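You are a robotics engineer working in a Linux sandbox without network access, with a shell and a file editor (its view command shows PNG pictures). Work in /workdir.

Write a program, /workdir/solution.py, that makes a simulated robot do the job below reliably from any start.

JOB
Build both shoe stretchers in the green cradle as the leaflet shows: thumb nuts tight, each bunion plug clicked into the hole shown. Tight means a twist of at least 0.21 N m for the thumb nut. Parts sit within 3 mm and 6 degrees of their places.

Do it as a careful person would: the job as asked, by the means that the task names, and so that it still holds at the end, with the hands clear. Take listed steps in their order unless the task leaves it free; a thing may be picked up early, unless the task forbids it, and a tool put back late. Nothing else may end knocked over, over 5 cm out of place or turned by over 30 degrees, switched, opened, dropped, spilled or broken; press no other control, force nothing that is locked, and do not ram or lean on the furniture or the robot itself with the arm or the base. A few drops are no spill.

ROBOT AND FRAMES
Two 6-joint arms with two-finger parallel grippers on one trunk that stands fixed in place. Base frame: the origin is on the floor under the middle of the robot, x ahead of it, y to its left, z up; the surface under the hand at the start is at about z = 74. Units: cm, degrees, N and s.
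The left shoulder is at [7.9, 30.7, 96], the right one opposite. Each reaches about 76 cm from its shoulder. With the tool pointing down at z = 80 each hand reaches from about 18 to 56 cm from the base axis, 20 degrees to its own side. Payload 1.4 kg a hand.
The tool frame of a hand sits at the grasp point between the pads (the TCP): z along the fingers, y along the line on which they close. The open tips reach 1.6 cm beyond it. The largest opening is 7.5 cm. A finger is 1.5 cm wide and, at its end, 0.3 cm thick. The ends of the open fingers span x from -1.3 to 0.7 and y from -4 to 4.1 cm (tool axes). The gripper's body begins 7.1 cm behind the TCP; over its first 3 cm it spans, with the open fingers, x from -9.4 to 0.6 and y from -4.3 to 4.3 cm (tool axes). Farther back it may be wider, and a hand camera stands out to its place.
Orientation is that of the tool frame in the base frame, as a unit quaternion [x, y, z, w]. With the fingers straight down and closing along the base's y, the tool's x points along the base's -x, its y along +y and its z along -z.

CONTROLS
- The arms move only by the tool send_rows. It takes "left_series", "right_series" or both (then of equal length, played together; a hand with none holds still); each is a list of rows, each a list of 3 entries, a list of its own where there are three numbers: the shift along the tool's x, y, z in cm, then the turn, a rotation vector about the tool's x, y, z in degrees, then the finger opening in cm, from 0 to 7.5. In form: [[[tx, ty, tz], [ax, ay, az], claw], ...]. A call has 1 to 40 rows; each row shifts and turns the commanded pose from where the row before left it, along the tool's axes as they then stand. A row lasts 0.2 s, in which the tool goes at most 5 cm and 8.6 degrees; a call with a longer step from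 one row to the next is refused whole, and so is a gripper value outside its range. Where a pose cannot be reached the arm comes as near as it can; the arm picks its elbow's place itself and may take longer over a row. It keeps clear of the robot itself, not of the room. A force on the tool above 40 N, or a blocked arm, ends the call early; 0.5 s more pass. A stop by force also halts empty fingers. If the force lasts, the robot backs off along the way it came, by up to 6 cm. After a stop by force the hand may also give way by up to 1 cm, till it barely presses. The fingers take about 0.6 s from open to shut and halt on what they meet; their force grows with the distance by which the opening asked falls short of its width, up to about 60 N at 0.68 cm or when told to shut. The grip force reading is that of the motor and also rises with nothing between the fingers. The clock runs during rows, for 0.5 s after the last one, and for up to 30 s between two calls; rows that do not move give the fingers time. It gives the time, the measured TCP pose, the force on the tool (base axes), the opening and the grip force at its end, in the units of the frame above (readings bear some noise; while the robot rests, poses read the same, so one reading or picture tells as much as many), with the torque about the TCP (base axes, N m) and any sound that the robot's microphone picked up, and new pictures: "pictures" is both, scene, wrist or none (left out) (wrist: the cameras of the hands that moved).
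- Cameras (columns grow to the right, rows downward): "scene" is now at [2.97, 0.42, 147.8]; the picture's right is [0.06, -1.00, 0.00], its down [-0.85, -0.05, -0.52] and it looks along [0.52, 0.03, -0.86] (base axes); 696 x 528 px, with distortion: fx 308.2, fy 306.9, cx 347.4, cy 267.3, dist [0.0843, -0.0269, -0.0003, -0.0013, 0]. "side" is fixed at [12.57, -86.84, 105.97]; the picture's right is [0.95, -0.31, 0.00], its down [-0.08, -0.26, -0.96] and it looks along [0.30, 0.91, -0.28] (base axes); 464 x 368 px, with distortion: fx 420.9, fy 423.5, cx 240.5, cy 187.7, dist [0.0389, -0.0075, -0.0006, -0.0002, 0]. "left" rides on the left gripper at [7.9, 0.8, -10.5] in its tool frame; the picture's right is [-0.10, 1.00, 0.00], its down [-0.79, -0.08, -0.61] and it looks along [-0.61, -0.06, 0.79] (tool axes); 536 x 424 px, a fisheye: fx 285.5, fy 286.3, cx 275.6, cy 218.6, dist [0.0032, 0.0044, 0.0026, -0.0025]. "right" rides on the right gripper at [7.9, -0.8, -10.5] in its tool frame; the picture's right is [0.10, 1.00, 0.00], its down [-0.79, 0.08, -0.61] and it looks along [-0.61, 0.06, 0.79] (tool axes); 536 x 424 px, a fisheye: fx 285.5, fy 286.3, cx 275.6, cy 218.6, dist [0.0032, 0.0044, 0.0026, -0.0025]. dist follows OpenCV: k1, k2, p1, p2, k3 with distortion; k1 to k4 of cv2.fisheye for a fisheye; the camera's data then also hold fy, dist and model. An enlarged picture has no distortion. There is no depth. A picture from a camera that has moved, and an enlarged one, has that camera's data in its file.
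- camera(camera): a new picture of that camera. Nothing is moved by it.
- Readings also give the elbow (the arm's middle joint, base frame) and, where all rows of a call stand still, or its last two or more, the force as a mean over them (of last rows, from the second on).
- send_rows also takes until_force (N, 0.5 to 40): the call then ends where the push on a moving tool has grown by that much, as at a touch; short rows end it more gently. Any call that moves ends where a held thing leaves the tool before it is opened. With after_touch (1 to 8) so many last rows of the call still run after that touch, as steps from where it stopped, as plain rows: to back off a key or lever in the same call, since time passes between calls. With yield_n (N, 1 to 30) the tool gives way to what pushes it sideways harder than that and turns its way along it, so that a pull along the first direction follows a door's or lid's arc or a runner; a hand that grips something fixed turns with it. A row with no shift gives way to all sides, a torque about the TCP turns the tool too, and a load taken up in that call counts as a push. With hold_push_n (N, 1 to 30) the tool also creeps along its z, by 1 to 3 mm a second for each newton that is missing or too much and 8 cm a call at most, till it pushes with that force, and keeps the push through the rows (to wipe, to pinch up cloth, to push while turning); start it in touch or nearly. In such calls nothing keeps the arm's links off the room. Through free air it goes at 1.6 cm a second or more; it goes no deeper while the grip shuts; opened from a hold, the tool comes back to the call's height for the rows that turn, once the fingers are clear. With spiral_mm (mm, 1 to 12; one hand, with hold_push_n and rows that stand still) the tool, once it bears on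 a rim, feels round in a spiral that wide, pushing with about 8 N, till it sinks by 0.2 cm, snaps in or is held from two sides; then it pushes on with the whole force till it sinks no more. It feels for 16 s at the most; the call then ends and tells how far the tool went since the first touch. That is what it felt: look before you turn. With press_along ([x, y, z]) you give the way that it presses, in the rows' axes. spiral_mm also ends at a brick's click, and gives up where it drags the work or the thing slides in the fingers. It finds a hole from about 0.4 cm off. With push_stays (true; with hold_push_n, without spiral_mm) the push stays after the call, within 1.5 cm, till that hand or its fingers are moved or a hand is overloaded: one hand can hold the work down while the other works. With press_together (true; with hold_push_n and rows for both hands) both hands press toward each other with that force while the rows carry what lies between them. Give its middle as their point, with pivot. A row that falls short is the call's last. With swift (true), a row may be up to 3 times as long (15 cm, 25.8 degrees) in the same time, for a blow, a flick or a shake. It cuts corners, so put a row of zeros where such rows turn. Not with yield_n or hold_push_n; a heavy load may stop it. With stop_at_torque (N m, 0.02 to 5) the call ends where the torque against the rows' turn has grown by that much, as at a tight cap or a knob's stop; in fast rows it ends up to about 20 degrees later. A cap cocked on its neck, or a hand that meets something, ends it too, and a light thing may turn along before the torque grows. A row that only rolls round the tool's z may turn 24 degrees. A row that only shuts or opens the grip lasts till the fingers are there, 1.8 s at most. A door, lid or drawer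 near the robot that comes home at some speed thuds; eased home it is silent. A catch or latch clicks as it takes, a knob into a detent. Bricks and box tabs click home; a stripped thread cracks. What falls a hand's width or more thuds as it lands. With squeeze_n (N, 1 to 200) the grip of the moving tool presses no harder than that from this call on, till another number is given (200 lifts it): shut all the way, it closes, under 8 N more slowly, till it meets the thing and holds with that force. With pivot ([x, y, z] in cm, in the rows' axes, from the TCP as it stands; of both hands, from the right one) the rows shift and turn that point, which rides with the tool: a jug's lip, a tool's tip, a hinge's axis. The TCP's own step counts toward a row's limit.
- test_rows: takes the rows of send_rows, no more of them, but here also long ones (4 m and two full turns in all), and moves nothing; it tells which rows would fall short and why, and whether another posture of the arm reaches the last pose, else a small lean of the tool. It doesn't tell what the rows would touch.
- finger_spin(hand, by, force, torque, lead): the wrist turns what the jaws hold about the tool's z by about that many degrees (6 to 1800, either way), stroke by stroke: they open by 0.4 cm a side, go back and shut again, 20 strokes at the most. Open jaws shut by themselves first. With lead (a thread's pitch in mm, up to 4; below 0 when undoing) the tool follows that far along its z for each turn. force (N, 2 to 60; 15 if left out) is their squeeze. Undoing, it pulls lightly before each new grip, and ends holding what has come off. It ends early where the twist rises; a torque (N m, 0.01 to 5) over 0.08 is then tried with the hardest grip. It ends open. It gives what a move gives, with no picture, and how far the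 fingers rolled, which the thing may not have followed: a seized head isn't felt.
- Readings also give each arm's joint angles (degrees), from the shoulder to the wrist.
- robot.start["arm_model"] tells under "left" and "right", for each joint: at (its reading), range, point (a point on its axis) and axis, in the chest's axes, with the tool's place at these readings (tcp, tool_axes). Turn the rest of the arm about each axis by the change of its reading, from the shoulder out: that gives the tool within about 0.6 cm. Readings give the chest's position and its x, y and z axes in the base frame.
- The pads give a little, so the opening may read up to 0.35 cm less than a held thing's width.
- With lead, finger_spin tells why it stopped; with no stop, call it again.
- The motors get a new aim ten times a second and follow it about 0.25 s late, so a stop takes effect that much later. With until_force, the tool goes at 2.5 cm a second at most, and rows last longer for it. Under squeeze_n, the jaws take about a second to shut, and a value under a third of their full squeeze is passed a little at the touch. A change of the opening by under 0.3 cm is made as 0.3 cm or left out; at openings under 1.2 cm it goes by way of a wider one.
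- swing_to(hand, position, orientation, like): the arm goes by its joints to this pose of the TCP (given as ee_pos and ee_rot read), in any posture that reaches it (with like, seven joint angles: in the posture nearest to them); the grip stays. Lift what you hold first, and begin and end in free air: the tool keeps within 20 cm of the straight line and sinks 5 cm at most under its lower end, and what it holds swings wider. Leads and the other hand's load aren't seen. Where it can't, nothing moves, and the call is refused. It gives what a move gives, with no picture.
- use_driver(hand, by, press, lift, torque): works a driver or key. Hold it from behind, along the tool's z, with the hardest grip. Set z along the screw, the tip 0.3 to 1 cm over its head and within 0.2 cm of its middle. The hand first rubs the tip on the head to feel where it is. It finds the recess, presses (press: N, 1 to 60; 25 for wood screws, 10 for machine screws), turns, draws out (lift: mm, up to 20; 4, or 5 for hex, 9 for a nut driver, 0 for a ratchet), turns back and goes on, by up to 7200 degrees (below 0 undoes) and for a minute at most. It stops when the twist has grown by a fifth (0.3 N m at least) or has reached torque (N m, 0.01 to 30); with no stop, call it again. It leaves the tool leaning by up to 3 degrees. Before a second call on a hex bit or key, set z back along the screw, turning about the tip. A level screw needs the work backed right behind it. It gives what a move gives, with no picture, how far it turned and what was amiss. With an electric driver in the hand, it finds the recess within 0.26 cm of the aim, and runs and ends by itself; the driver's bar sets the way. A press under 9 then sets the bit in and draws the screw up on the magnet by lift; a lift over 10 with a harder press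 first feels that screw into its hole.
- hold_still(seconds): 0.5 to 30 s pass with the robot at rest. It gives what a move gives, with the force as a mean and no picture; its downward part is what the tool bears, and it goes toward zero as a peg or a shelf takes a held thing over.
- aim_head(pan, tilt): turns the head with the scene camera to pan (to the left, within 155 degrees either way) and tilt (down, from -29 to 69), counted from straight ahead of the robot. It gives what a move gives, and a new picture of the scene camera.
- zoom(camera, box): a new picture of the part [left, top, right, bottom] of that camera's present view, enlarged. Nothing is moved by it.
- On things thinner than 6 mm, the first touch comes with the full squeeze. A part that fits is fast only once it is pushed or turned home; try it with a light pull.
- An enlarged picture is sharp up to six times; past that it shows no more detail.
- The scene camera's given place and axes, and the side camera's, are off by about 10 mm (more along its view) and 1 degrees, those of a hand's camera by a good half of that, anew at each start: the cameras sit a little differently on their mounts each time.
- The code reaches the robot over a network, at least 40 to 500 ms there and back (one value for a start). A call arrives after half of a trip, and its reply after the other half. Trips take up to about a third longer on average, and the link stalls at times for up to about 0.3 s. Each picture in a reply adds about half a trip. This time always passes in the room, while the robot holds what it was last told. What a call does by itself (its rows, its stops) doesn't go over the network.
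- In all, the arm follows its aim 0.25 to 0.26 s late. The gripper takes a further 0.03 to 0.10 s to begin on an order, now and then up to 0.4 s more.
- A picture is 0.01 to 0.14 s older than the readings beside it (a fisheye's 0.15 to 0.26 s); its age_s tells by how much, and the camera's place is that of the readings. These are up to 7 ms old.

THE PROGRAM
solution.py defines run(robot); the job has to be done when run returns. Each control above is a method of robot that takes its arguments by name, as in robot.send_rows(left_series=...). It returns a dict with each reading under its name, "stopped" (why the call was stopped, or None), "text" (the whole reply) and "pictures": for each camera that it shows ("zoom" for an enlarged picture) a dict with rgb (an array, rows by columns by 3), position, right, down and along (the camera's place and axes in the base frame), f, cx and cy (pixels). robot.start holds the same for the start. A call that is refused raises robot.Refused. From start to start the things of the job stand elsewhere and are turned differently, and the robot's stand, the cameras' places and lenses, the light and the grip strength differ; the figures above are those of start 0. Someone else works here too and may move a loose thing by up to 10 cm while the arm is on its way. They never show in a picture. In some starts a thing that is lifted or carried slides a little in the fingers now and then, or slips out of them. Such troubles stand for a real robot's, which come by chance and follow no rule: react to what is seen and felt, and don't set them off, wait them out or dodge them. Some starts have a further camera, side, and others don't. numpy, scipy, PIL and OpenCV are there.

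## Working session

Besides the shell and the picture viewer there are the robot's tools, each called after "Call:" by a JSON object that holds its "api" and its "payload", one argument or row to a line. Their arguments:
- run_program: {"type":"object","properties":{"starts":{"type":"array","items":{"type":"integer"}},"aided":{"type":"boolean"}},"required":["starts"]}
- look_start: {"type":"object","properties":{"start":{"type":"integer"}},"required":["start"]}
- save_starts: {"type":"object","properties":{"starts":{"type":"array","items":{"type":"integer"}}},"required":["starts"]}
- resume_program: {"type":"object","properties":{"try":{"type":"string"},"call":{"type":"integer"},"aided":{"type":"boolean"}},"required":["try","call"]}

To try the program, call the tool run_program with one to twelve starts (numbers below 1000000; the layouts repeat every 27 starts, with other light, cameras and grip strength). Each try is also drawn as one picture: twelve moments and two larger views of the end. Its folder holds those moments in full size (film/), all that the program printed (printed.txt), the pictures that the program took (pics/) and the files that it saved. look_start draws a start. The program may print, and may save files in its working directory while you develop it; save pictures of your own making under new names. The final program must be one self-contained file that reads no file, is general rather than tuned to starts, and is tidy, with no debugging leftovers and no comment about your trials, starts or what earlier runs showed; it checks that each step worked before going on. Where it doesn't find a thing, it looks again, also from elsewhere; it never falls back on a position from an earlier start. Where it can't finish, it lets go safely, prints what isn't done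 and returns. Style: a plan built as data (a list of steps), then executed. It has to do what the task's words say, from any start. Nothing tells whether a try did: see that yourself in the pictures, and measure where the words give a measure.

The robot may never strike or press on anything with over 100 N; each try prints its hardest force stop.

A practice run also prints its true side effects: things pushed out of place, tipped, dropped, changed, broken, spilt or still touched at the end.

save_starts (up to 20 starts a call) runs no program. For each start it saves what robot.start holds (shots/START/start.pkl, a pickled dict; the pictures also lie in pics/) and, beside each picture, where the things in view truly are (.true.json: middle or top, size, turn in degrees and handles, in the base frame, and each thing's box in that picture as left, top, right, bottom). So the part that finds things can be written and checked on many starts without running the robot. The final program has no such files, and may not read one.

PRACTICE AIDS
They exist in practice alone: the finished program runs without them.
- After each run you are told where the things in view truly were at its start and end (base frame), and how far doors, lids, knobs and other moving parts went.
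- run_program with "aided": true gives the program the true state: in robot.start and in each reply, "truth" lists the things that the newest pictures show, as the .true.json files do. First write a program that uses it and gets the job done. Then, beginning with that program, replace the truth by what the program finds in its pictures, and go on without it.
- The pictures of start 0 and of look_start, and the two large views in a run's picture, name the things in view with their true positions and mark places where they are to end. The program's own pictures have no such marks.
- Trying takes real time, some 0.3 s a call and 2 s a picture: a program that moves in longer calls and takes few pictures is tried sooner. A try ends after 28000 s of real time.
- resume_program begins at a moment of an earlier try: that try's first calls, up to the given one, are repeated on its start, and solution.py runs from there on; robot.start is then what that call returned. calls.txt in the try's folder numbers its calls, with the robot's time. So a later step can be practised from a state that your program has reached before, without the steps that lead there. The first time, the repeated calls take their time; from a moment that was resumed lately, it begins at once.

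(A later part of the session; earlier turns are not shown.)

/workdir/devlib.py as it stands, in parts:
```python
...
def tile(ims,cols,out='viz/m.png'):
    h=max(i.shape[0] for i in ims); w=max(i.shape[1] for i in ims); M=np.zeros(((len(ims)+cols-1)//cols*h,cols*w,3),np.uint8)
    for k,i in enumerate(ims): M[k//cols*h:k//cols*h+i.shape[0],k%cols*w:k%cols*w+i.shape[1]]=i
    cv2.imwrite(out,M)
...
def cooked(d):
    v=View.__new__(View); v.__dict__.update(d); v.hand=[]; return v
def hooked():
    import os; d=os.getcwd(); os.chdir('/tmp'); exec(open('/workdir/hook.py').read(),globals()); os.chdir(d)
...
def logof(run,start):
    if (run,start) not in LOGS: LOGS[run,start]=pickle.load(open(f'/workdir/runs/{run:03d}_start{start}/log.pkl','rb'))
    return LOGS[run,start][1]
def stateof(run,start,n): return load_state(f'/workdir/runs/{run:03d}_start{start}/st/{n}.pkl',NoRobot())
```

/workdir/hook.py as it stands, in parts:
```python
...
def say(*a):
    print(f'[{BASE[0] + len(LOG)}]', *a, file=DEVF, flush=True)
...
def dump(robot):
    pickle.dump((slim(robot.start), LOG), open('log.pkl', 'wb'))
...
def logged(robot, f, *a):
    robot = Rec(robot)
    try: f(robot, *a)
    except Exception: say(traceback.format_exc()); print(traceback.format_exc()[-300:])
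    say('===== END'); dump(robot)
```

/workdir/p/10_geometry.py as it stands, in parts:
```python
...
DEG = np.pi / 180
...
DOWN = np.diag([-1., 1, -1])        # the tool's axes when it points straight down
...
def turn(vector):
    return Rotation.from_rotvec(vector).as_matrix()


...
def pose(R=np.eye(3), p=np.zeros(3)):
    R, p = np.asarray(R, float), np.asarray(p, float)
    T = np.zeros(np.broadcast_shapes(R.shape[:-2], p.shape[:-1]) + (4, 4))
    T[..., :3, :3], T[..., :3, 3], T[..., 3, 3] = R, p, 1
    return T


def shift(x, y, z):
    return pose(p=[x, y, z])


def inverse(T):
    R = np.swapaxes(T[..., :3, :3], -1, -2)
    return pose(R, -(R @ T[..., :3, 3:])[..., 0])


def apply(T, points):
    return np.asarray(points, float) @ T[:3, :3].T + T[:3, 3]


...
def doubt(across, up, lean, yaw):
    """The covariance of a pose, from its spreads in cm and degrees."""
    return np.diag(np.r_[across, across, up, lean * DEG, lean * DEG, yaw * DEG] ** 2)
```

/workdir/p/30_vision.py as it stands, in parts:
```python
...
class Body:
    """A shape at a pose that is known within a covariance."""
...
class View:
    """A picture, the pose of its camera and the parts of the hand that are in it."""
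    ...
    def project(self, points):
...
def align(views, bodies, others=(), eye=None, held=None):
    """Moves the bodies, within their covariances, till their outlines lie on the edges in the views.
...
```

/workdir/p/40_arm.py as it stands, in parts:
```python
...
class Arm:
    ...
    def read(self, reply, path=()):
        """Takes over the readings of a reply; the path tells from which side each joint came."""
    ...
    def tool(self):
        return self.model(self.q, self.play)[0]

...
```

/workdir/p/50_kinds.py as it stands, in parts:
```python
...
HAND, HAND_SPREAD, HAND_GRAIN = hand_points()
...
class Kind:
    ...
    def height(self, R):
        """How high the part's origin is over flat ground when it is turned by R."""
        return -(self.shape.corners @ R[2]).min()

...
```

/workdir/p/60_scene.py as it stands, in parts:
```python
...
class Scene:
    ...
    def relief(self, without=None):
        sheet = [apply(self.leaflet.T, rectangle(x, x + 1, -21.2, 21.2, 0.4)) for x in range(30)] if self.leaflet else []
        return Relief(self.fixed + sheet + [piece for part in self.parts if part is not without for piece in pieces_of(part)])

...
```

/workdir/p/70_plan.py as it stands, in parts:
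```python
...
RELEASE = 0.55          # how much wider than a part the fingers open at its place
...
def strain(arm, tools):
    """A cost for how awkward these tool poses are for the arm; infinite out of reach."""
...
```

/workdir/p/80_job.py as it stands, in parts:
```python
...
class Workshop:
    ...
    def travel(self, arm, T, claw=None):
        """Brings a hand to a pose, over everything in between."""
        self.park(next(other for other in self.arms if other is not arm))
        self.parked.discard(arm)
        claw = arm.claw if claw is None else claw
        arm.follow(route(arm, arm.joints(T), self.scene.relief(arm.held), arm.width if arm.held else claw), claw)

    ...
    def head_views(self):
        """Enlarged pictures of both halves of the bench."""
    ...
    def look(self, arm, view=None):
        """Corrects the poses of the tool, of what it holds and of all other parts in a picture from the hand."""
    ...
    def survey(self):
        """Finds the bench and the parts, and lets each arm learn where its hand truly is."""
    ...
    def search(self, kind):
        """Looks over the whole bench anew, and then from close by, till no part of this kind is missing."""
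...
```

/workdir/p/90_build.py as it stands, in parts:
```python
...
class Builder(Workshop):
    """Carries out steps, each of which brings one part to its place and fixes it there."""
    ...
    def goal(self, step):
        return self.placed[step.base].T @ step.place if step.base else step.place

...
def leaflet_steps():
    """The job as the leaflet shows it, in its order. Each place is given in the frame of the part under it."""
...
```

View /workdir/runs/034_start9/film.png

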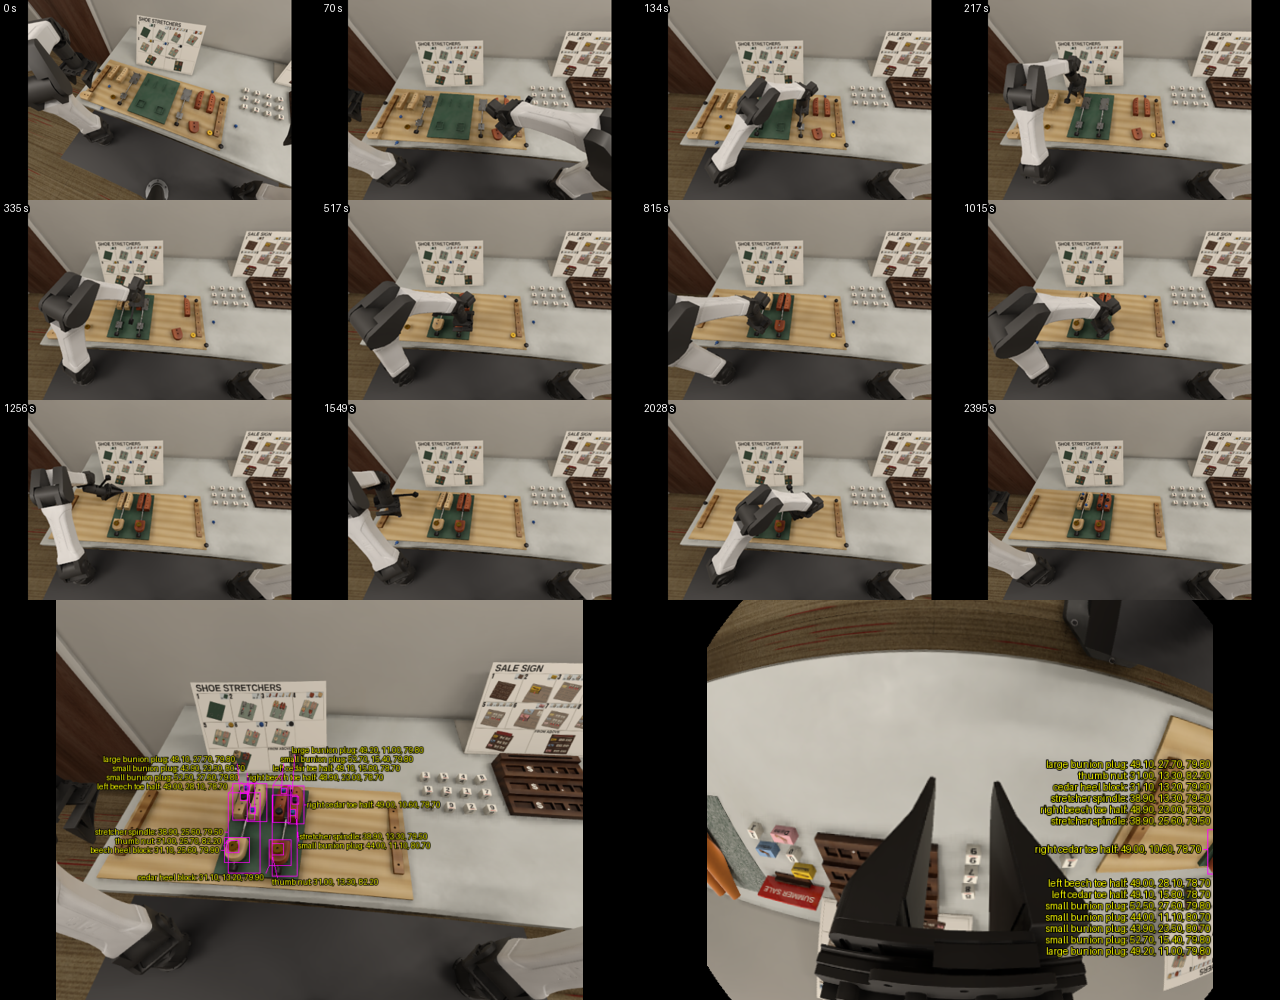

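```bash
cd /workdir && cat > sm <<'EOF'
#!/bin/bash
# short summary of a dev log
grep -hE "settle|SINK|SEEK|PUSH|STROKE|=====|let go|stopped|TEXT|Trouble|SEARCH|Error|pick |examined|REFUSED|NOTE|INSPECT" runs/$1/dev.txt | sed 's/ | stops so far: [0-9]*//' | grep -v "stops so far" | cut -c1-${2:-140} | awk '/settle/{printf "s%s ", $3; next} {print}'
EOF
cat > sx <<'EOF'
#!/bin/bash
# one line a step
python3 - $1 <<'PY'
import sys,re
out=''
for l in open(f'/workdir/runs/{sys.argv[1]}/dev.txt'):
    m=re.match(r'\[(\d+)\] +(.*)',l)
    if not m:
        out+='\n'+l.rstrip()[:150]; continue
    n,t=m.groups()
    if t.startswith('====='): out+=f"\n[{n}] "+re.sub(r' clock.*','',t[6:]).replace('bunion plug in the ','').replace(' toe half','')+': '
    elif t.startswith('pick '): g=re.search(r'tilt +(\S+).* (left|right) (final|STAGE).*price (\S+) lean (\d+) (\d+) mid \[(.*)\]',t); out+=f"{g[3][0]}{g[2][0]}(t{float(g[1]):.0f} p{g[4]} {g[5]}/{g[6]}) "
    elif t.startswith('SINK'): out+='v'
    elif t.startswith('PUSH'): f=t.split()[1]; out+='' if f=='4' else f' {f}'+('!' if 'stopped' in t else '')
    elif 'heard' in t: out+=' <'+re.search(r'heard: ([^|]*)',t)[1].strip()+'>'
    elif t.startswith('STROKE'): g=re.search(r'\((\d+).*felt (\S+) .*nut \[ *(\S+) +(\S+) *\]',t); out+=f" {float(g[4]):.2f}:{float(g[2]):.2f}".replace('0.','.')+('' if g[1]=='40' else '@'+g[1])
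    elif t.startswith('let go'): g=re.search(r'm (\S+) n \d+ \[ *(\S+) +(\S+) *\]',t); out+=f" go(m{g[1]} {g[2]},{g[3]}) " if float(g[2])<2 else f' down(m{g[1]}) '
    elif 'TROUBLE' in t: out+=f"\n    [{n}] !! {t[13:170]}\n    "
    elif t.startswith(('NOTE','SEARCH','REFUSED','stopped')): out+=f" [{n} {t[:70]}] "
    elif t.startswith('INSPECT') and 'False' in t: out+='\n  '+t
print(out)
PY
EOF
chmod +x sx; ./sx 034_start9; ./sx 034_start12 | head -12; grep INSPECT runs/034_start9/dev.txt
```

```text
v [27 NOTE lengthen right 0.43] v [35 NOTE lengthen left 0.42] 
[36] beech spindle: fl(t0 p0.0 0/0) v go(m0.55 0.11,-0.03) 
[58] cedar spindle: fl(t0 p0.1 10/10) v go(m0.57 0.04,-0.04) 
[82] left beech: fl(t0 p2.0 10/10) vvv go(m0.84 0.01,0.) 
[151] right beech: fl(t0 p0.9 10/10) vv go(m0.84 0.07,0.03) 
[191] left cedar: fl(t0 p6.0 30/30) v go(m0.76 0.1,0.1) 
[223] right cedar: Sr(t0 p6.0 10/10)  [232 stopped send_rows stopped in row 7 (right hand): the held thing left t] 
    [232] !! Trouble the right arm stopped: stopped in row 7 (right hand): the held thing left the tool; the commanded pose is now the measured one | follow < lift < pick
    
[238] right cedar: Sr(t0 p6.1 10/10)  down(m0.83) fl(t0 p1.9 10/10) v go(m0.84 0.11,0.) 
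[290] beech heel block: fl(t1 p2.8 1/0) v go(m0.75 0.06,-0.08) 
[322] cedar heel block: fl(t0 p2.9 10/10) v go(m0.76 0.1,-0.03) 
[351] beech thumb nut: fl(t0 p0.0 0/0) v go(m0.84 0.05,0.55)  .60:.01 .52:-.05 .46:-.02 .37:.01 .31:-.01 .24:-.02 .20:-.05 .14:-.05 .07:.05 -.00:.18 .01:.40 .02:.48
[483] cedar thumb nut: fr(t0 p1.8 25/25) v go(m0.80 0.02,0.62)  .63:-.02 .55:-.02 .48:-.05 .42:.00 .34:-.01 .28:.02 .21:.01 .15:-.04 .10:.01 .03:.24 -.04:.35 .04:.38
[618] small left beech: fl(t90 p8.2 46/45) vvvvvvvv
    [855] !! Trouble the small bunion plug does not go in | insert < bring < do < attempt
     down(m0.82) 
[867] small left beech: fl(t91 p8.1 41/50) v 10 <snap> 16 go(m0.86 0.03,-0.4) 
[915] small left cedar: Sr(t90 p13.3 0/0)  down(m0.76) fr(t91 p8.5 31/60) v 10 <snap> 16 go(m0.83 0.12,-0.01) 
[976] small right beech: Sr(t89 p11.5 29/30)  down(m0.83) fl(t91 p5.3 51/40) v 10 16 22 go(m0.86 0.07,-0.01) v <snap> 10
[1053] small right cedar: Sl(t90 p15.9 16/5)  down(m0.77) fl(t90 p4.9 40/50) v 10 16 22 go(m0.85 0.11,-0.32) v 10 <snap> 16
[1137] large left beech: fl(t0 p4.3 35/35) v 10 <snap> 16 go(m0.70 0.19,-0.14) 
[1185] large right cedar: fl(t2 p2.3 23/25) v 10 16 22 go(m0.81 0.14,-0.03) v 10 <snap> 16
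[1242] large left cedar: fr(t1 p5.4 39/40) vvv 10 16 22 go(m0.82 0.1,0.03) v 10 <snap> 16
[1330] inspect: 
[1333] END: 
v [26 NOTE lengthen right 0.47] v [34 NOTE lengthen left 0.49] 
[35] beech spindle: fl(t0 p0.7 20/20) v go(m0.53 0.12,0.01) 
[68] cedar spindle: fl(t0 p7.1 40/40) v go(m0.56 0.17,0.) 
[98] left beech: fl(t0 p7.5 30/30) v go(m0.82 0.12,0.08) 
[138] right beech: fl(t0 p6.4 30/30) v go(m0.81 0.06,0.11) 
[163] left cedar: Sr(t1 p16.5 40/40)  down(m0.77) fl(t0 p9.9 30/30) v go(m0.76 0.07,0.07) 
[213] right cedar: 
    [213] !! Trouble neither hand can place the right cedar toe half | plan < leg < bring < do < attempt
    
[219] right cedar: 
    [219] !! Trouble neither hand can place the right cedar toe half | plan < leg < bring < do < attempt
    
[1332]   INSPECT beech spindle True 0.56/125 [0.15 0.02]
[1332]   INSPECT cedar spindle True 0.50/90 [0.18 0.01]
[1332]   INSPECT left beech toe half True 0.79/166 [ 0.09 -0.02]
[1332]   INSPECT right beech toe half True 0.82/207 [ 0.15 -0.02]
[1332]   INSPECT left cedar toe half True 0.60/101 [ 0.19 -0.  ]
[1332]   INSPECT right cedar toe half True 0.74/67 [ 0.16 -0.02]
[1332]   INSPECT beech heel block True 0.84/143 [0.05 0.01]
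[1332]   INSPECT cedar heel block True 0.79/40 [0.08 0.01]
[1332]   INSPECT beech thumb nut True 0.77/62 [ 0.06 -0.01]
[1332]   INSPECT cedar thumb nut True 0.78/34 [ 0.12 -0.  ]
[1332]   INSPECT small bunion plug in the left beech toe half True 0.85/22 [ 0.03 -0.  ]
[1332]   INSPECT small bunion plug in the left cedar toe half True 0.82/4 [ 0.05 -0.01]
[1332]   INSPECT small bunion plug in the right beech toe half True 0.83/24 [0.02 0.  ]
[1332]   INSPECT small bunion plug in the right cedar toe half True 0.84/17 [0.02 0.01]
[1332]   INSPECT large bunion plug in the left beech toe half True 0.65/31 [0.01 0.01]
[1332]   INSPECT large bunion plug in the right cedar toe half True 0.82/21 [0.04 0.01]
[1332]   INSPECT large bunion plug in the left cedar toe half True 0.56/25 [ 0.06 -0.01]
```

```bash
cd /workdir && cat > t21.py <<'EOF'
exec(open('devlib.py').read()); hooked()
b=stateof(34,12,213); st=leaflet_steps()[5]; k=st.kind
part=[p for p in b.scene.parts if p.kind is k][0]; rel=b.scene.relief(part); goal=shift(0,0,k.slide)@b.goal(st)
for arm in b.arms:
    tools=goal@k.tools; c=strain(arm,tools)
    for g in np.flatnonzero(np.isfinite(c)):
        G=k.grips[g]; pts=apply(tools[g],HAND+HAND_SPREAD*(G.width+RELEASE)); layer, above = np.array([1, 2, 4])[HAND_GRAIN], np.array([0.08, 0.3, 0.5])[HAND_GRAIN]
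        gap=pts[:,2]-rel.height(pts,layer)-above; i=gap.argmin()
        if c[g]<7: print(arm.name,G.middle,'lean',round(np.arccos(-tools[g,2,2])/DEG),f'{c[g]:.1f} gap {gap[i]:.2f}',HAND[i],pts[i],(gap<0).sum())
EOF
python3 t21.py
```

```text
left [-0.4   0.01  1.5 ] lean 60 2.0 gap -5.02 [  9.2   2.4 -13.6] [-8.79 -6.19  3.28] 17
left [-0.4   0.01  1.5 ] lean 60 2.0 gap -6.66 [ 10.7   2.4 -12.2] [-8.65 -6.2   1.64] 12
left [-0.4   0.01  1.5 ] lean 50 2.2 gap -4.10 [ 10.7   2.4 -12.2] [-8.57 -6.2   4.2 ] 5
left [-0.4   0.01  1.5 ] lean 50 2.1 gap -3.70 [ 10.7   2.4 -12.2] [-8.82 -6.19  4.6 ] 3
left [1.2  0.01 1.5 ] lean 60 2.0 gap -4.62 [ 10.7   2.4 -12.2] [-6.73 -6.23  1.28] 14
left [1.2  0.01 1.5 ] lean 60 2.0 gap -4.26 [ 10.7   2.4 -12.2] [-7.05 -6.22  1.64] 10
left [1.2  0.01 1.5 ] lean 50 3.8 gap -1.70 [ 10.7   2.4 -12.2] [-6.97 -6.22  4.2 ] 2
left [1.2  0.01 1.5 ] lean 50 3.6 gap -1.30 [ 10.7   2.4 -12.2] [-7.22 -6.22  4.6 ] 2
left [-4.6   0.15  2.5 ] lean 60 2.0 gap -5.66 [ 8.9  2.4 -9.8] [-9.55 -6.05  2.64] 5
left [-4.6   0.15  2.5 ] lean 60 2.0 gap -5.30 [ 8.9  2.4 -9.8] [-9.86 -6.04  3.  ] 4
left [-4.6   0.15  2.5 ] lean 50 1.4 gap -3.27 [ 8.9  2.4 -9.8] [-9.77 -6.04  5.03] 2
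left [-4.6   0.15  2.5 ] lean 50 1.4 gap -2.86 [ 8.9  2.4 -9.8] [-10.02  -6.04   5.44] 1
left [-4.6   0.15  2.5 ] lean 40 1.9 gap -0.88 [ 8.9  2.4 -9.8] [-9.57 -6.05  7.42] 1
left [-4.6   0.15  2.5 ] lean 40 1.8 gap -0.44 [ 8.9  2.4 -9.8] [-9.75 -6.04  7.86] 1
right [-4.6   0.15  2.5 ] lean 60 3.0 gap -5.66 [ 8.9  2.4 -9.8] [-9.55 -6.05  2.64] 5
right [-4.6   0.15  2.5 ] lean 60 2.8 gap -5.30 [ 8.9  2.4 -9.8] [-9.86 -6.04  3.  ] 4
```

```bash
cd /workdir && cat > e15.py <<'EOF'
def job(robot):
    b = Builder(robot, leaflet_steps()); b.survey(); b.head_views(); out = []
    for arm in b.arms:
        for yaw, lean in ((0, 55), (80, 50), (-80, 50), (170, 20)):
            R = turn(yaw * DEG * Z) @ turn(-lean * DEG * Y) @ DOWN
            best = None
            for spin in range(0, 360, 30):
                T = pose(turn(spin * DEG * Z) @ R, (-5, 14 * arm.side, 14)); c = strain(arm, T[None])[0]
                if spin == 0 or not np.isfinite(best[0]): best = (c, T)
            try:
                b.travel(arm, best[1], 3); b.look(arm)
            except Trouble as e:
                say(e); continue
            for cam in ('scene', 'side'):
                try:
                    v0 = b.head if cam == 'scene' else View(robot.camera(camera='side')['pictures']['side'], arm.to_bench)
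                    if cam == 'side': align([v0], [b.scene.bench], b.scene.parts, Body(None, v0.T, doubt(1, 1, 1, 1)))
                    px = v0.project(apply(arm.tool(), [[2, 0, -7]]))[0]; w = 50 if cam == 'scene' else 60
                    v = View(robot.zoom(camera=cam, box=[int(px[0] - w * 1.3), int(px[1] - w), int(px[0] + w * 1.3), int(px[1] + w)])['pictures']['zoom']); v.T = v0.T
                    out.append((arm.name, cam, v.__dict__, arm.tool(), arm.width, inverse(arm.mount) @ arm.camera))
                except Exception as e: say(e)
        if arm.side > 0: pickle.dump(out, open('cam.pkl', 'wb'))
        break
def run(robot): logged(robot, job)
EOF
./mk e15.py
```

```text
(no output)
```

Call:
{"api": "run_program", "payload": {
  "starts": [0]
}}

```text
start 0: the program ran to its end; ended at 107 s after 58 calls; force stops 0; side effects: none; picture: runs/035_start0/film.png
truly, at the start (base frame, cm): stretcher spindle middle [50.0, 23.0, 78.1], turned 0.0 degrees; left beech toe half middle [58.1, 38.9, 76.7], turned 0.0 degrees; right beech toe half middle [58.1, 31.2, 76.7], turned 0.0 degrees; beech heel block middle [37.1, 31.6, 76.3], turned 113.0 degrees; stretcher spindle middle [50.0, -14.0, 78.1], turned 0.0 degrees; left cedar toe half middle [58.1, -22.1, 76.7], turned 0.0 degrees; right cedar toe half middle [58.1, -29.8, 76.7], turned 0.0 degrees; cedar heel block middle [44.9, -28.2, 76.3], turned 180.0 degrees; thumb nut middle [57.6, 47.8, 75.8], turned -92.0 degrees; thumb nut middle [31.5, -32.1, 75.0], turned -165.0 degrees; small bunion plug middle [70.6, 27.5, 75.1], turned -8.0 degrees; small bunion plug middle [37.9, 46.9, 75.7], turned -17.0 degrees; small bunion plug middle [46.7, -40.8, 74.8], turned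 -131.0 degrees; small bunion plug middle [35.6, -41.0, 74.8], turned -109.0 degrees; large bunion plug middle [41.3, 41.4, 76.0], turned -60.0 degrees; large bunion plug middle [37.2, -34.3, 76.0], turned 93.0 degrees
truly, at the end (base frame, cm): stretcher spindle middle [50.0, 23.0, 78.1], turned 0.0 degrees; left beech toe half middle [58.1, 38.9, 76.7], turned 0.0 degrees; right beech toe half middle [58.1, 31.2, 76.7], turned 0.0 degrees; beech heel block middle [37.1, 31.6, 76.3], turned 113.0 degrees; stretcher spindle middle [50.0, -14.0, 78.1], turned 0.0 degrees; left cedar toe half middle [58.1, -22.1, 76.7], turned 0.0 degrees; right cedar toe half middle [58.1, -29.8, 76.7], turned 0.0 degrees; cedar heel block middle [44.9, -28.2, 76.3], turned 180.0 degrees; thumb nut middle [57.6, 47.8, 75.8], turned -92.0 degrees; thumb nut middle [31.5, -32.1, 75.0], turned -165.0 degrees; small bunion plug middle [70.6, 27.5, 75.1], turned -8.0 degrees; small bunion plug middle [37.9, 46.9, 75.7], turned -17.0 degrees; small bunion plug middle [46.7, -40.8, 74.8], turned -131.0 degrees; small bunion plug middle [35.6, -41.0, 74.8], turned -109.0 degrees; large bunion plug middle [41.3, 41.4, 76.0], turned -60.0 degrees; large bunion plug middle [37.2, -34.3, 76.0], turned 93.0 degrees
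```

```bash
cd /workdir && cat > t22.py <<'EOF'
exec(open('devlib.py').read())
out=pickle.load(open('runs/035_start0/cam.pkl','rb')); ims=[]
for name,cam,d,tool,w,C in out:
    v=cooked(d); im=np.clip(v.rgb*1.8,0,255).astype(np.uint8)[...,::-1].copy()
    P=HAND+HAND_SPREAD*w
    for p,g,h in zip(v.project(apply(tool,P)),HAND_GRAIN,HAND): cv2.circle(im,tuple(np.round(p).astype(int)),2 if h[0]>7.3 else 1,(0,0,255) if h[0]>7.3 and h[1]!=0 else (0,255,0),-1)
    cv2.circle(im,tuple(np.round(v.project(apply(tool,C[:3,3]))).astype(int)),3,(255,255,0),-1)
    ims.append(cv2.resize(im,(600,456)))
tile(ims,3); print(len(ims),C)
EOF
python3 t22.py
```

```text
8 [[ -0.1   -0.79  -0.61   7.6 ]
 [  0.99  -0.08  -0.06   0.69]
 [ -0.01  -0.61   0.79 -10.33]
 [  0.     0.     0.     1.  ]]
```

View /workdir/viz/m.png

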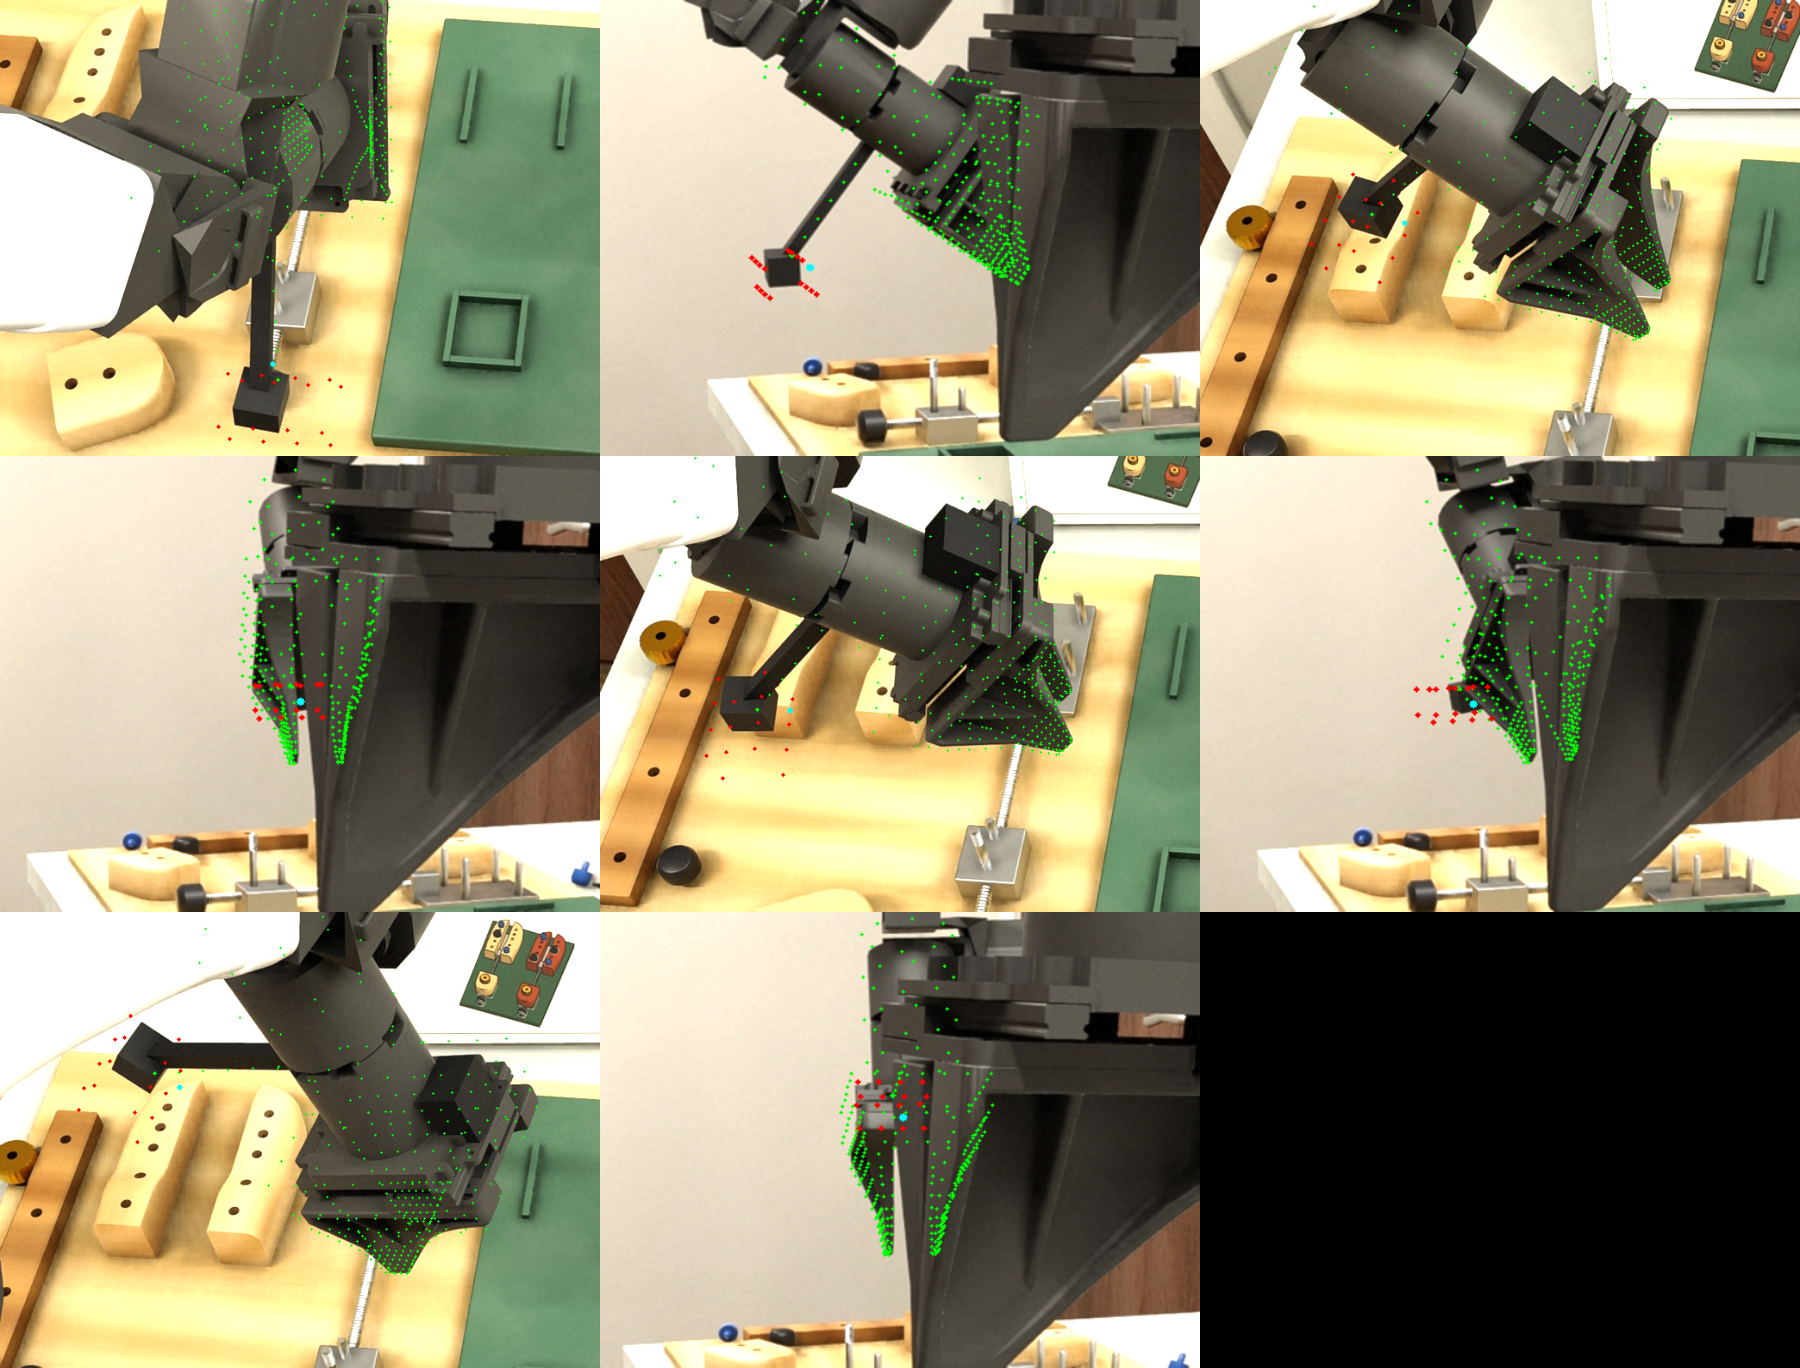

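```bash
cd /workdir && grep -n "HAND\b\|HAND_SPREAD\|crowding" p/*.py | cut -c1-190
```

```text
p/50_kinds.py:21:HAND, HAND_SPREAD, HAND_GRAIN = hand_points()
p/50_kinds.py:50:                        if shape.distance(apply(tool, (HAND + HAND_SPREAD * width)[HAND_GRAIN == 2])).min() > 0.4:
p/60_scene.py:62:    def crowding(self, tools, opening):
p/60_scene.py:64:        local = HAND + HAND_SPREAD * np.reshape(opening, (-1, 1, 1))
p/70_plan.py:31:    cost[some] += relief.crowding(tools[some], np.broadcast_to(openings, cost.shape)[some]) + care * blindness(arm, tools[some], relief)
p/70_plan.py:77:            lowest = ((HAND + HAND_SPREAD * 3) @ tools[:, 2, :3].T + tools[:, 2, 3]).min(0) - poses[some[0], 2, 3]
p/70_plan.py:101:            cost[s, a, g] += relief.crowding(variants[s, place[s, a, g]] @ kind.tools[g], openings[g])
p/70_plan.py:109:    free = (ends > 12 * DEG) & (arm.chain.slack(q) > -3) & np.isfinite(relief.crowding(shift(0, 0, 0.3) @ tools, 4.2))
p/70_plan.py:117:    points = np.vstack([HAND + HAND_SPREAD * max(claw, arm.width), HAND + HAND_SPREAD * min(claw, arm.width)])
p/70_plan.py:159:    cost = strain(arm, tools) + relief.crowding(shift(0, 0, -2) @ tools, 7.5)
p/80_job.py:134:        cost = strain(arm, tools) + relief.crowding(shift(0, 0, 0.4) @ tools, 1.5) + 0.2 * np.hypot(*tools[:, :2, 3].T)
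p/90_build.py:125:            lowest = [up for up in (0, 0.3) if np.isfinite(self.scene.relief(part).crowding(over(up)[None], part.grip.width + RELEASE))]
p/90_build.py:242:        crowding = self.scene.relief(plug).crowding(shift(0, 0, -0.3) @ tools, 0)
p/90_build.py:243:        costs = np.array([strain(arm, tools) + crowding + 4 * (1 + R[:, 2, 2]) for arm in self.arms])
```

```bash
cd /workdir && sed -n '/^\[618\]/,/^\[868\]/p' runs/034_start9/dev.txt | grep -v "stops so far" | cut -c1-210 | head -70
```

```text
[618] ===== small bunion plug in the left beech toe half clock 1168.5
[620]   look l corr [ 0.01  0.05 -0.03  0.11  0.09  0.23] b 0.78/538 
[623]   look l corr [ 0.01  0.02  0.04  0.05 -0.07  0.04] b 0.83/368 
[624] examined small bunion p [-3.87 31.54  0.82] tilt  90.5 yaw -168.4 m 0.60 n 173
[624] pick small bunion p [-3.87 31.54  0.82] tilt  90.5 yaw -168.4 m 0.60 n 173 left final price 8.2 lean 46 45 mid [0.  0.  0.8]
[626]   look l corr [0.01 0.08 0.03 0.05 0.07 0.23] b 0.77/437 
[628]   look l corr [ 0.08 -0.03  0.06  0.06 -0.09 -0.11] b 0.65/433 
[630]   look l corr [ 0.02  0.05  0.05  0.03 -0.05  0.12] b 0.65/440 
[632]   look l corr [ 0.01  0.    0.02  0.01 -0.04  0.  ] b 0.64/437 
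[634]   look l corr [-0.02 -0.04 -0.03 -0.02  0.06 -0.04] b 0.64/441 
[638]   look l corr [ 0.03  0.01 -0.    0.01  0.01  0.04] b 0.77/442 held m 0.63/17 vs grasp [ 0.    0.02  0.02 -0.02  0.3  -0.02]
[638] picked width 1.51 vs plan [-0.43  0.02  0.14 -0.02  0.69 -0.02]
[640]   look l corr [ 0.   -0.11 -0.03 -0.1   0.01 -0.24] b 0.67/391 held m 0.68/18 vs grasp [ 0.03  0.01  0.03  0.02 -0.07  0.02] miss [-0.57 -0.99  2.45  0.24  0.16  0.  ]
[642]   look l corr [ 0.02 -0.02  0.01 -0.   -0.08 -0.05] b 0.68/404 held m 0.72/17 vs grasp [0.01 0.   0.01 0.01 0.1  0.01] miss [-0.79 -0.26  0.82 -0.41  0.73 -0.  ]
[652]   settle 10 moves; seats [0.88 0.3  0.44] bend 77
[653]   look l corr [-0.01 -0.13 -0.   -0.01 -0.05 -0.25] b 0.71/338 held m 0.77/17 vs grasp [ 0.01  0.03  0.03 -0.04  0.46 -0.04] miss [ 0.82  0.15  1.22 -0.97 -3.63  0.  ]
[663]   settle 10 moves; seats [0.78 0.3  0.49] bend 77
[664]   SINK 1.59 -> None [-0.03 -0.13 -0.66 -1.14  0.37 -0.36] [-0.6, 0.1, 3.3]
[665]   look l corr [ 0.01 -0.03  0.01 -0.12 -0.09 -0.05] b 0.71/344 held m 0.74/17 vs grasp [-0.    0.01  0.01  0.01  0.15  0.01] miss [ 0.68  0.16  0.66 -1.73 -2.89  0.  ]
[667]   look l corr [ 0.01 -0.05 -0.01  0.02  0.02 -0.04] b 0.71/351 held m 0.78/17 vs grasp [ 0.01  0.03  0.03 -0.04  0.42 -0.04] miss [ 0.24  0.12  1.41 -1.33 -2.83  0.  ]
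[669]   look l corr [ 0.01  0.02  0.    0.08 -0.09 -0.04] b 0.69/401 held m 0.72/17 vs grasp [0.02 0.   0.01 0.01 0.09 0.01] miss [-0.76 -0.31  0.73 -0.04  0.31 -0.  ]
[679]   settle 10 moves; seats [0.74 0.2  0.56] bend 77
[680]   look l corr [ 0.    0.08 -0.02 -0.    0.    0.04] b 0.70/349 held m 0.77/17 vs grasp [ 0.01  0.03  0.03 -0.04  0.45 -0.04] miss [ 0.71  0.25  1.32  1.89 -2.05  0.  ]
[690]   settle 10 moves; seats [0.87 0.29 0.59] bend 77
[691]   SINK 1.69 -> None [-0.32 -0.23 -0.73 -1.06  0.95 -0.33] [-5.0, -1.9, 4.0]
[692]   look l corr [ 0.02  0.04  0.06 -0.   -0.07  0.01] b 0.70/351 held m 0.76/17 vs grasp [0.   0.   0.01 0.01 0.18 0.01] miss [ 0.52  0.06  0.73  1.48 -1.4   0.  ]
[694]   look l corr [ 0.02  0.02 -0.02  0.01 -0.02  0.03] b 0.69/369 held m 0.78/17 vs grasp [ 0.01  0.02  0.03 -0.04  0.43 -0.03] miss [ 0.08  0.05  1.58  2.   -1.73  0.  ]
[696]   look l corr [-0.01 -0.08  0.03  0.01 -0.1  -0.1 ] b 0.69/394 held m 0.77/16 vs grasp [0.03 0.   0.03 0.02 0.17 0.02] miss [-0.75 -0.49  0.75 -0.14  0.12 -0.  ]
[706]   settle 10 moves; seats [0.79 0.35 0.56] bend 77
[707]   look l corr [-0.03 -0.17 -0.03 -0.05  0.05 -0.21] b 0.70/346 held m 0.77/17 vs grasp [ 0.01  0.03  0.03 -0.04  0.46 -0.04] miss [ 0.71  0.17  1.3   0.01 -3.25  0.  ]
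[717]   settle 10 moves; seats [0.72 0.24 0.42] bend 77
[718]   SINK 1.52 -> None [-0.14 -0.21 -0.57 -1.15  0.21 -0.44] [-4.1, -2.2, 4.6]
[719]   look l corr [ 0.   -0.03  0.05 -0.05 -0.07 -0.07] b 0.70/351 held m 0.74/17 vs grasp [-0.    0.01  0.01  0.01  0.16  0.01] miss [ 0.54  0.02  0.72 -1.19 -2.35  0.  ]
[721]   look l corr [-0.01 -0.08 -0.02  0.01 -0.02 -0.13] b 0.69/362 held m 0.77/17 vs grasp [ 0.02  0.03  0.03 -0.04  0.37 -0.04] miss [ 0.14 -0.01  1.51 -0.78 -2.46  0.  ]
[723]   look l corr [-0.    0.13 -0.02  0.09 -0.01  0.09] b 0.68/400 held m 0.72/17 vs grasp [0.01 0.   0.01 0.01 0.14 0.01] miss [-0.76 -0.15  0.76  0.02  0.18 -0.  ]
[733]   settle 10 moves; seats [1.01 0.28 0.56] bend 77
[734]   look l corr [ 0.    0.11 -0.04  0.01  0.02  0.09] b 0.69/338 held m 0.78/17 vs grasp [ 0.01  0.03  0.03 -0.04  0.5  -0.04] miss [ 0.95  0.34  1.3   1.99 -3.27  0.  ]
[744]   settle 10 moves; seats [0.74 0.25 0.55] bend 77
[745]   SINK 1.65 -> None [-0.17 -0.2  -0.68 -0.97  0.49 -0.29] [-1.5, -0.6, 5.4]
[746]   look l corr [ 0.03  0.02  0.06 -0.02 -0.09  0.  ] b 0.69/347 held m 0.74/17 vs grasp [-0.    0.01  0.01  0.01  0.16  0.01] miss [ 0.56  0.05  0.75  1.02 -1.99  0.  ]
[748]   look l corr [-0.    0.02 -0.02  0.03 -0.01 -0.01] b 0.69/367 held m 0.78/17 vs grasp [ 0.01  0.02  0.03 -0.03  0.41 -0.03] miss [ 0.14  0.06  1.58  1.56 -2.14  0.  ]
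[750]   look l corr [ 0.   -0.08  0.02 -0.03 -0.08 -0.13] b 0.69/395 held m 0.72/17 vs grasp [0.02 0.   0.02 0.01 0.12 0.01] miss [-0.74 -0.36  0.77 -0.06  0.17 -0.  ]
[760]   settle 10 moves; seats [0.84 0.29 0.56] bend 77
[761]   look l corr [-0.04 -0.15 -0.04 -0.03  0.05 -0.19] b 0.69/346 held m 0.77/17 vs grasp [ 0.01  0.03  0.03 -0.04  0.47 -0.04] miss [ 0.73  0.12  1.3  -0.78 -3.41  0.  ]
[771]   settle 10 moves; seats [0.9  0.26 0.43] bend 77
[772]   SINK 1.53 -> None [-0.14 -0.07 -0.55 -0.73  0.66 -0.  ] [-0.4, -1.2, 3.3]
[773]   look l corr [ 0.   -0.05  0.04 -0.06 -0.09 -0.08] b 0.70/346 held m 0.74/17 vs grasp [-0.    0.01  0.01  0.01  0.16  0.01] miss [ 0.68  0.15  0.74 -1.07 -2.9   0.  ]
[775]   look l corr [ 0.    0.04 -0.02  0.01 -0.    0.02] b 0.69/353 held m 0.77/17 vs grasp [ 0.01  0.03  0.03 -0.04  0.4  -0.04] miss [ 0.25  0.13  1.46 -0.59 -3.06  0.  ]
[777]   look l corr [ 0.02 -0.    0.02  0.06 -0.07 -0.05] b 0.68/398 held m 0.72/17 vs grasp [0.02 0.   0.01 0.01 0.1  0.01] miss [-0.72 -0.29  0.83 -0.05 -0.1   0.  ]
[787]   settle 10 moves; seats [1.04 0.3  0.75] bend 77
[788]   look l corr [-0.02  0.05 -0.05  0.02 -0.   -0.03] b 0.69/344 held m 0.77/17 vs grasp [ 0.01  0.03  0.03 -0.04  0.47 -0.04] miss [ 0.96  0.3   1.48  2.18 -2.8   0.  ]
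[798]   settle 10 moves; seats [0.83 0.22 0.64] bend 77
[799]   SINK 1.74 -> None [-0.21 -0.16 -0.77 -1.02  1.11  0.03] [-1.7, -0.1, 3.6]
[800]   look l corr [ 0.03  0.06  0.07  0.01 -0.13  0.02] b 0.69/351 held m 0.74/17 vs grasp [-0.    0.01  0.01  0.01  0.15  0.01] miss [ 0.59  0.1   0.75  1.45 -1.63  0.  ]
[802]   look l corr [ 0.01  0.02  0.01  0.02 -0.04  0.  ] b 0.69/373 held m 0.75/17 vs grasp [ 0.01  0.03  0.03 -0.03  0.38 -0.03] miss [ 0.11  0.07  1.4   1.86 -1.54  0.  ]
[804]   look l corr [ 0.01 -0.07  0.03 -0.01 -0.07 -0.09] b 0.69/398 held m 0.72/17 vs grasp [0.02 0.   0.02 0.01 0.14 0.01] miss [-0.8  -0.34  0.76  0.05  0.36 -0.  ]
[814]   settle 10 moves; seats [0.81 0.29 0.66] bend 77
[815]   look l corr [ 0.08 -0.1  -0.02  0.05 -0.17 -0.07] b 0.70/341 held m 0.79/17 vs grasp [ 0.01  0.03  0.03 -0.04  0.42 -0.03] miss [ 0.83  0.18  1.42 -0.49 -3.64  0.  ]
[825]   settle 10 moves; seats [0.93 0.32 0.48] bend 77
[826]   SINK 1.58 -> None [-0.24 -0.25 -0.63 -1.62  0.7  -0.21] [-4.1, -1.3, 4.2]
[827]   look l corr [-0.02  0.01  0.07 -0.09 -0.   -0.  ] b 0.69/343 held m 0.74/17 vs grasp [-0.    0.01  0.01  0.01  0.16  0.01] miss [ 0.59  0.08  0.75 -1.5  -2.94  0.  ]
[829]   look l corr [-0.02 -0.05 -0.03 -0.01  0.02 -0.1 ] b 0.68/363 held m 0.75/17 vs grasp [-0.    0.01  0.01 -0.01  0.23 -0.01] miss [-0.    0.03  1.21 -0.92 -2.83  0.  ]
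[831]   look l corr [-0.    0.01 -0.02  0.06 -0.04 -0.06] b 0.68/393 held m 0.73/17 vs grasp [0.02 0.   0.02 0.01 0.14 0.01] miss [-0.69 -0.36  0.76 -0.28 -0.04 -0.  ]
[841]   settle 10 moves; seats [0.86 0.26 0.59] bend 77
[842]   look l corr [-0.02  0.09 -0.05  0.02  0.05  0.07] b 0.69/351 held m 0.76/17 vs grasp [ 0.01  0.03  0.03 -0.04  0.45 -0.04] miss [ 0.78  0.32  1.32  2.46 -2.15  0.  ]
[852]   settle 10 moves; seats [0.65 0.07 0.4 ] bend 77
[853]   SINK 1.5 -> None [-0.04 -0.18 -0.57 -1.44  0.2  -0.06] [-4.0, -1.7, 4.9]
[854]   look l corr [ 0.03  0.04  0.09 -0.01 -0.11  0.03] b 0.69/345 held m 0.74/16 vs grasp [-0.01  0.01  0.    0.01  0.14  0.01] miss [ 0.6  -0.1   0.74  0.61 -2.1   0.  ]
[855] NOTE TROUBLE Trouble the small bunion plug does not go in | insert < bring < do < attempt
[860]   look l corr [ 0.    0.01 -0.   -0.02  0.06  0.03] b 0.67/438 held m 0.57/17 vs grasp [0.   0.02 0.01 0.03 0.15 0.03]
```

```bash
cd /workdir && cat > t23.py <<'EOF'
exec(open('devlib.py').read())
L=logof(34,9)
for i in range(638,668):
    n,k,r=L[i]
    if n=='send_rows': print(i+1,len(k['left_series']),r['left_joint angles'],r['left_ee_pos'],r['left_ft_force'],[l for l in r['text'].split('\n') if not l.startswith(('left','right','clock','chest','head','stops so'))])
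EOF
python3 t23.py | cut -c1-250; python3 - <<'EOF'
import cv2,numpy as np
ims=[cv2.imread(f'/workdir/runs/034_start9/v/{n:04d}.jpg') for n in (642,653)]
cv2.imwrite('/workdir/viz/m.png',np.hstack(ims))
EOF
```

```text
639 20 [-15.0, 46.5, 0.0, 90.9, 39.7, 45.7, 88.9] [51.26, 26.85, 83.96] [-4.5, -1.4, 0.9] []
641 5 [-16.4, 48.8, 0.0, 91.2, 38.3, 45.5, 88.3] [51.01, 27.86, 82.32] [-3.5, -3.1, 1.3] []
643 5 [-16.5, 47.1, 0.0, 91.1, 33.5, 45.5, 90.1] [52.83, 28.47, 83.68] [3.2, 0.0, -2.5] []
644 4 [-16.6, 48.6, 0.0, 90.9, 33.8, 44.1, 89.7] [52.52, 28.21, 82.99] [-0.7, -1.4, 0.9] []
645 4 [-16.6, 48.9, 0.0, 90.9, 33.2, 44.4, 89.7] [52.63, 28.23, 82.74] [4.3, 0.7, 0.4] []
646 4 [-16.6, 48.9, 0.0, 90.9, 33.7, 44.4, 89.0] [52.44, 28.26, 82.67] [-1.5, -2.6, 0.8] []
647 4 [-16.6, 49.0, 0.0, 90.9, 34.0, 44.2, 89.1] [52.35, 28.21, 82.7] [-3.4, -1.8, 2.7] []
648 4 [-16.6, 48.9, 0.0, 90.9, 33.4, 44.1, 88.8] [52.48, 28.23, 82.76] [1.2, -0.4, 0.6] []
649 4 [-16.6, 49.0, 0.0, 90.9, 33.7, 44.2, 89.3] [52.46, 28.23, 82.74] [-2.1, -1.5, 1.2] []
650 4 [-16.6, 49.0, 0.0, 90.9, 34.3, 43.9, 88.7] [52.27, 28.14, 82.73] [-2.7, -1.5, 0.8] []
651 4 [-16.6, 49.0, 0.0, 90.9, 33.5, 44.2, 88.9] [52.5, 28.23, 82.68] [-2.5, -0.7, 2.2] []
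652 4 [-16.6, 49.0, 0.0, 90.9, 33.5, 44.2, 89.3] [52.52, 28.25, 82.68] [-2.1, -1.0, 0.6] []
654 4 [-16.6, 48.7, 0.0, 90.8, 33.6, 44.8, 88.7] [52.54, 28.36, 82.83] [3.0, 0.9, -2.1] []
655 4 [-16.6, 48.5, 0.0, 90.8, 33.7, 45.2, 88.8] [52.54, 28.4, 82.84] [3.0, 0.8, -2.2] []
656 4 [-16.7, 48.7, 0.0, 90.8, 33.7, 44.7, 89.1] [52.52, 28.37, 82.82] [-1.5, -1.6, 1.4] []
657 4 [-16.6, 48.9, 0.0, 90.8, 33.5, 44.7, 88.8] [52.57, 28.3, 82.74] [-0.3, -0.1, 1.2] []
658 4 [-16.6, 48.9, 0.0, 90.8, 34.1, 44.8, 88.8] [52.37, 28.28, 82.65] [-0.9, -0.8, 1.3] []
659 4 [-16.6, 48.9, 0.0, 90.8, 33.9, 44.7, 89.3] [52.48, 28.32, 82.68] [0.6, -0.4, 0.7] []
660 4 [-16.7, 48.9, 0.0, 90.8, 34.5, 44.2, 88.8] [52.31, 28.21, 82.8] [-2.3, -0.9, 1.6] []
661 4 [-16.7, 48.9, 0.0, 90.8, 34.2, 44.6, 88.7] [52.37, 28.3, 82.7] [-2.6, -1.1, 0.8] []
662 4 [-16.7, 48.9, 0.0, 90.8, 34.1, 44.1, 88.9] [52.38, 28.23, 82.83] [-2.6, -2.0, 1.7] []
663 4 [-16.7, 48.9, 0.0, 90.8, 34.1, 44.5, 89.3] [52.44, 28.31, 82.75] [-0.9, -1.2, -0.1] []
664 9 [-16.7, 50.5, 0.0, 90.1, 34.2, 43.4, 88.9] [52.41, 28.18, 82.07] [-0.6, 0.1, 3.3] []
666 4 [-16.7, 48.4, 0.0, 91.5, 34.8, 44.0, 88.8] [51.96, 28.14, 82.91] [3.6, 2.2, -1.6] []
668 2 [-15.9, 49.1, 0.0, 90.8, 38.5, 45.8, 87.6] [51.02, 27.49, 82.19] [-6.0, -1.5, 2.4] []
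```

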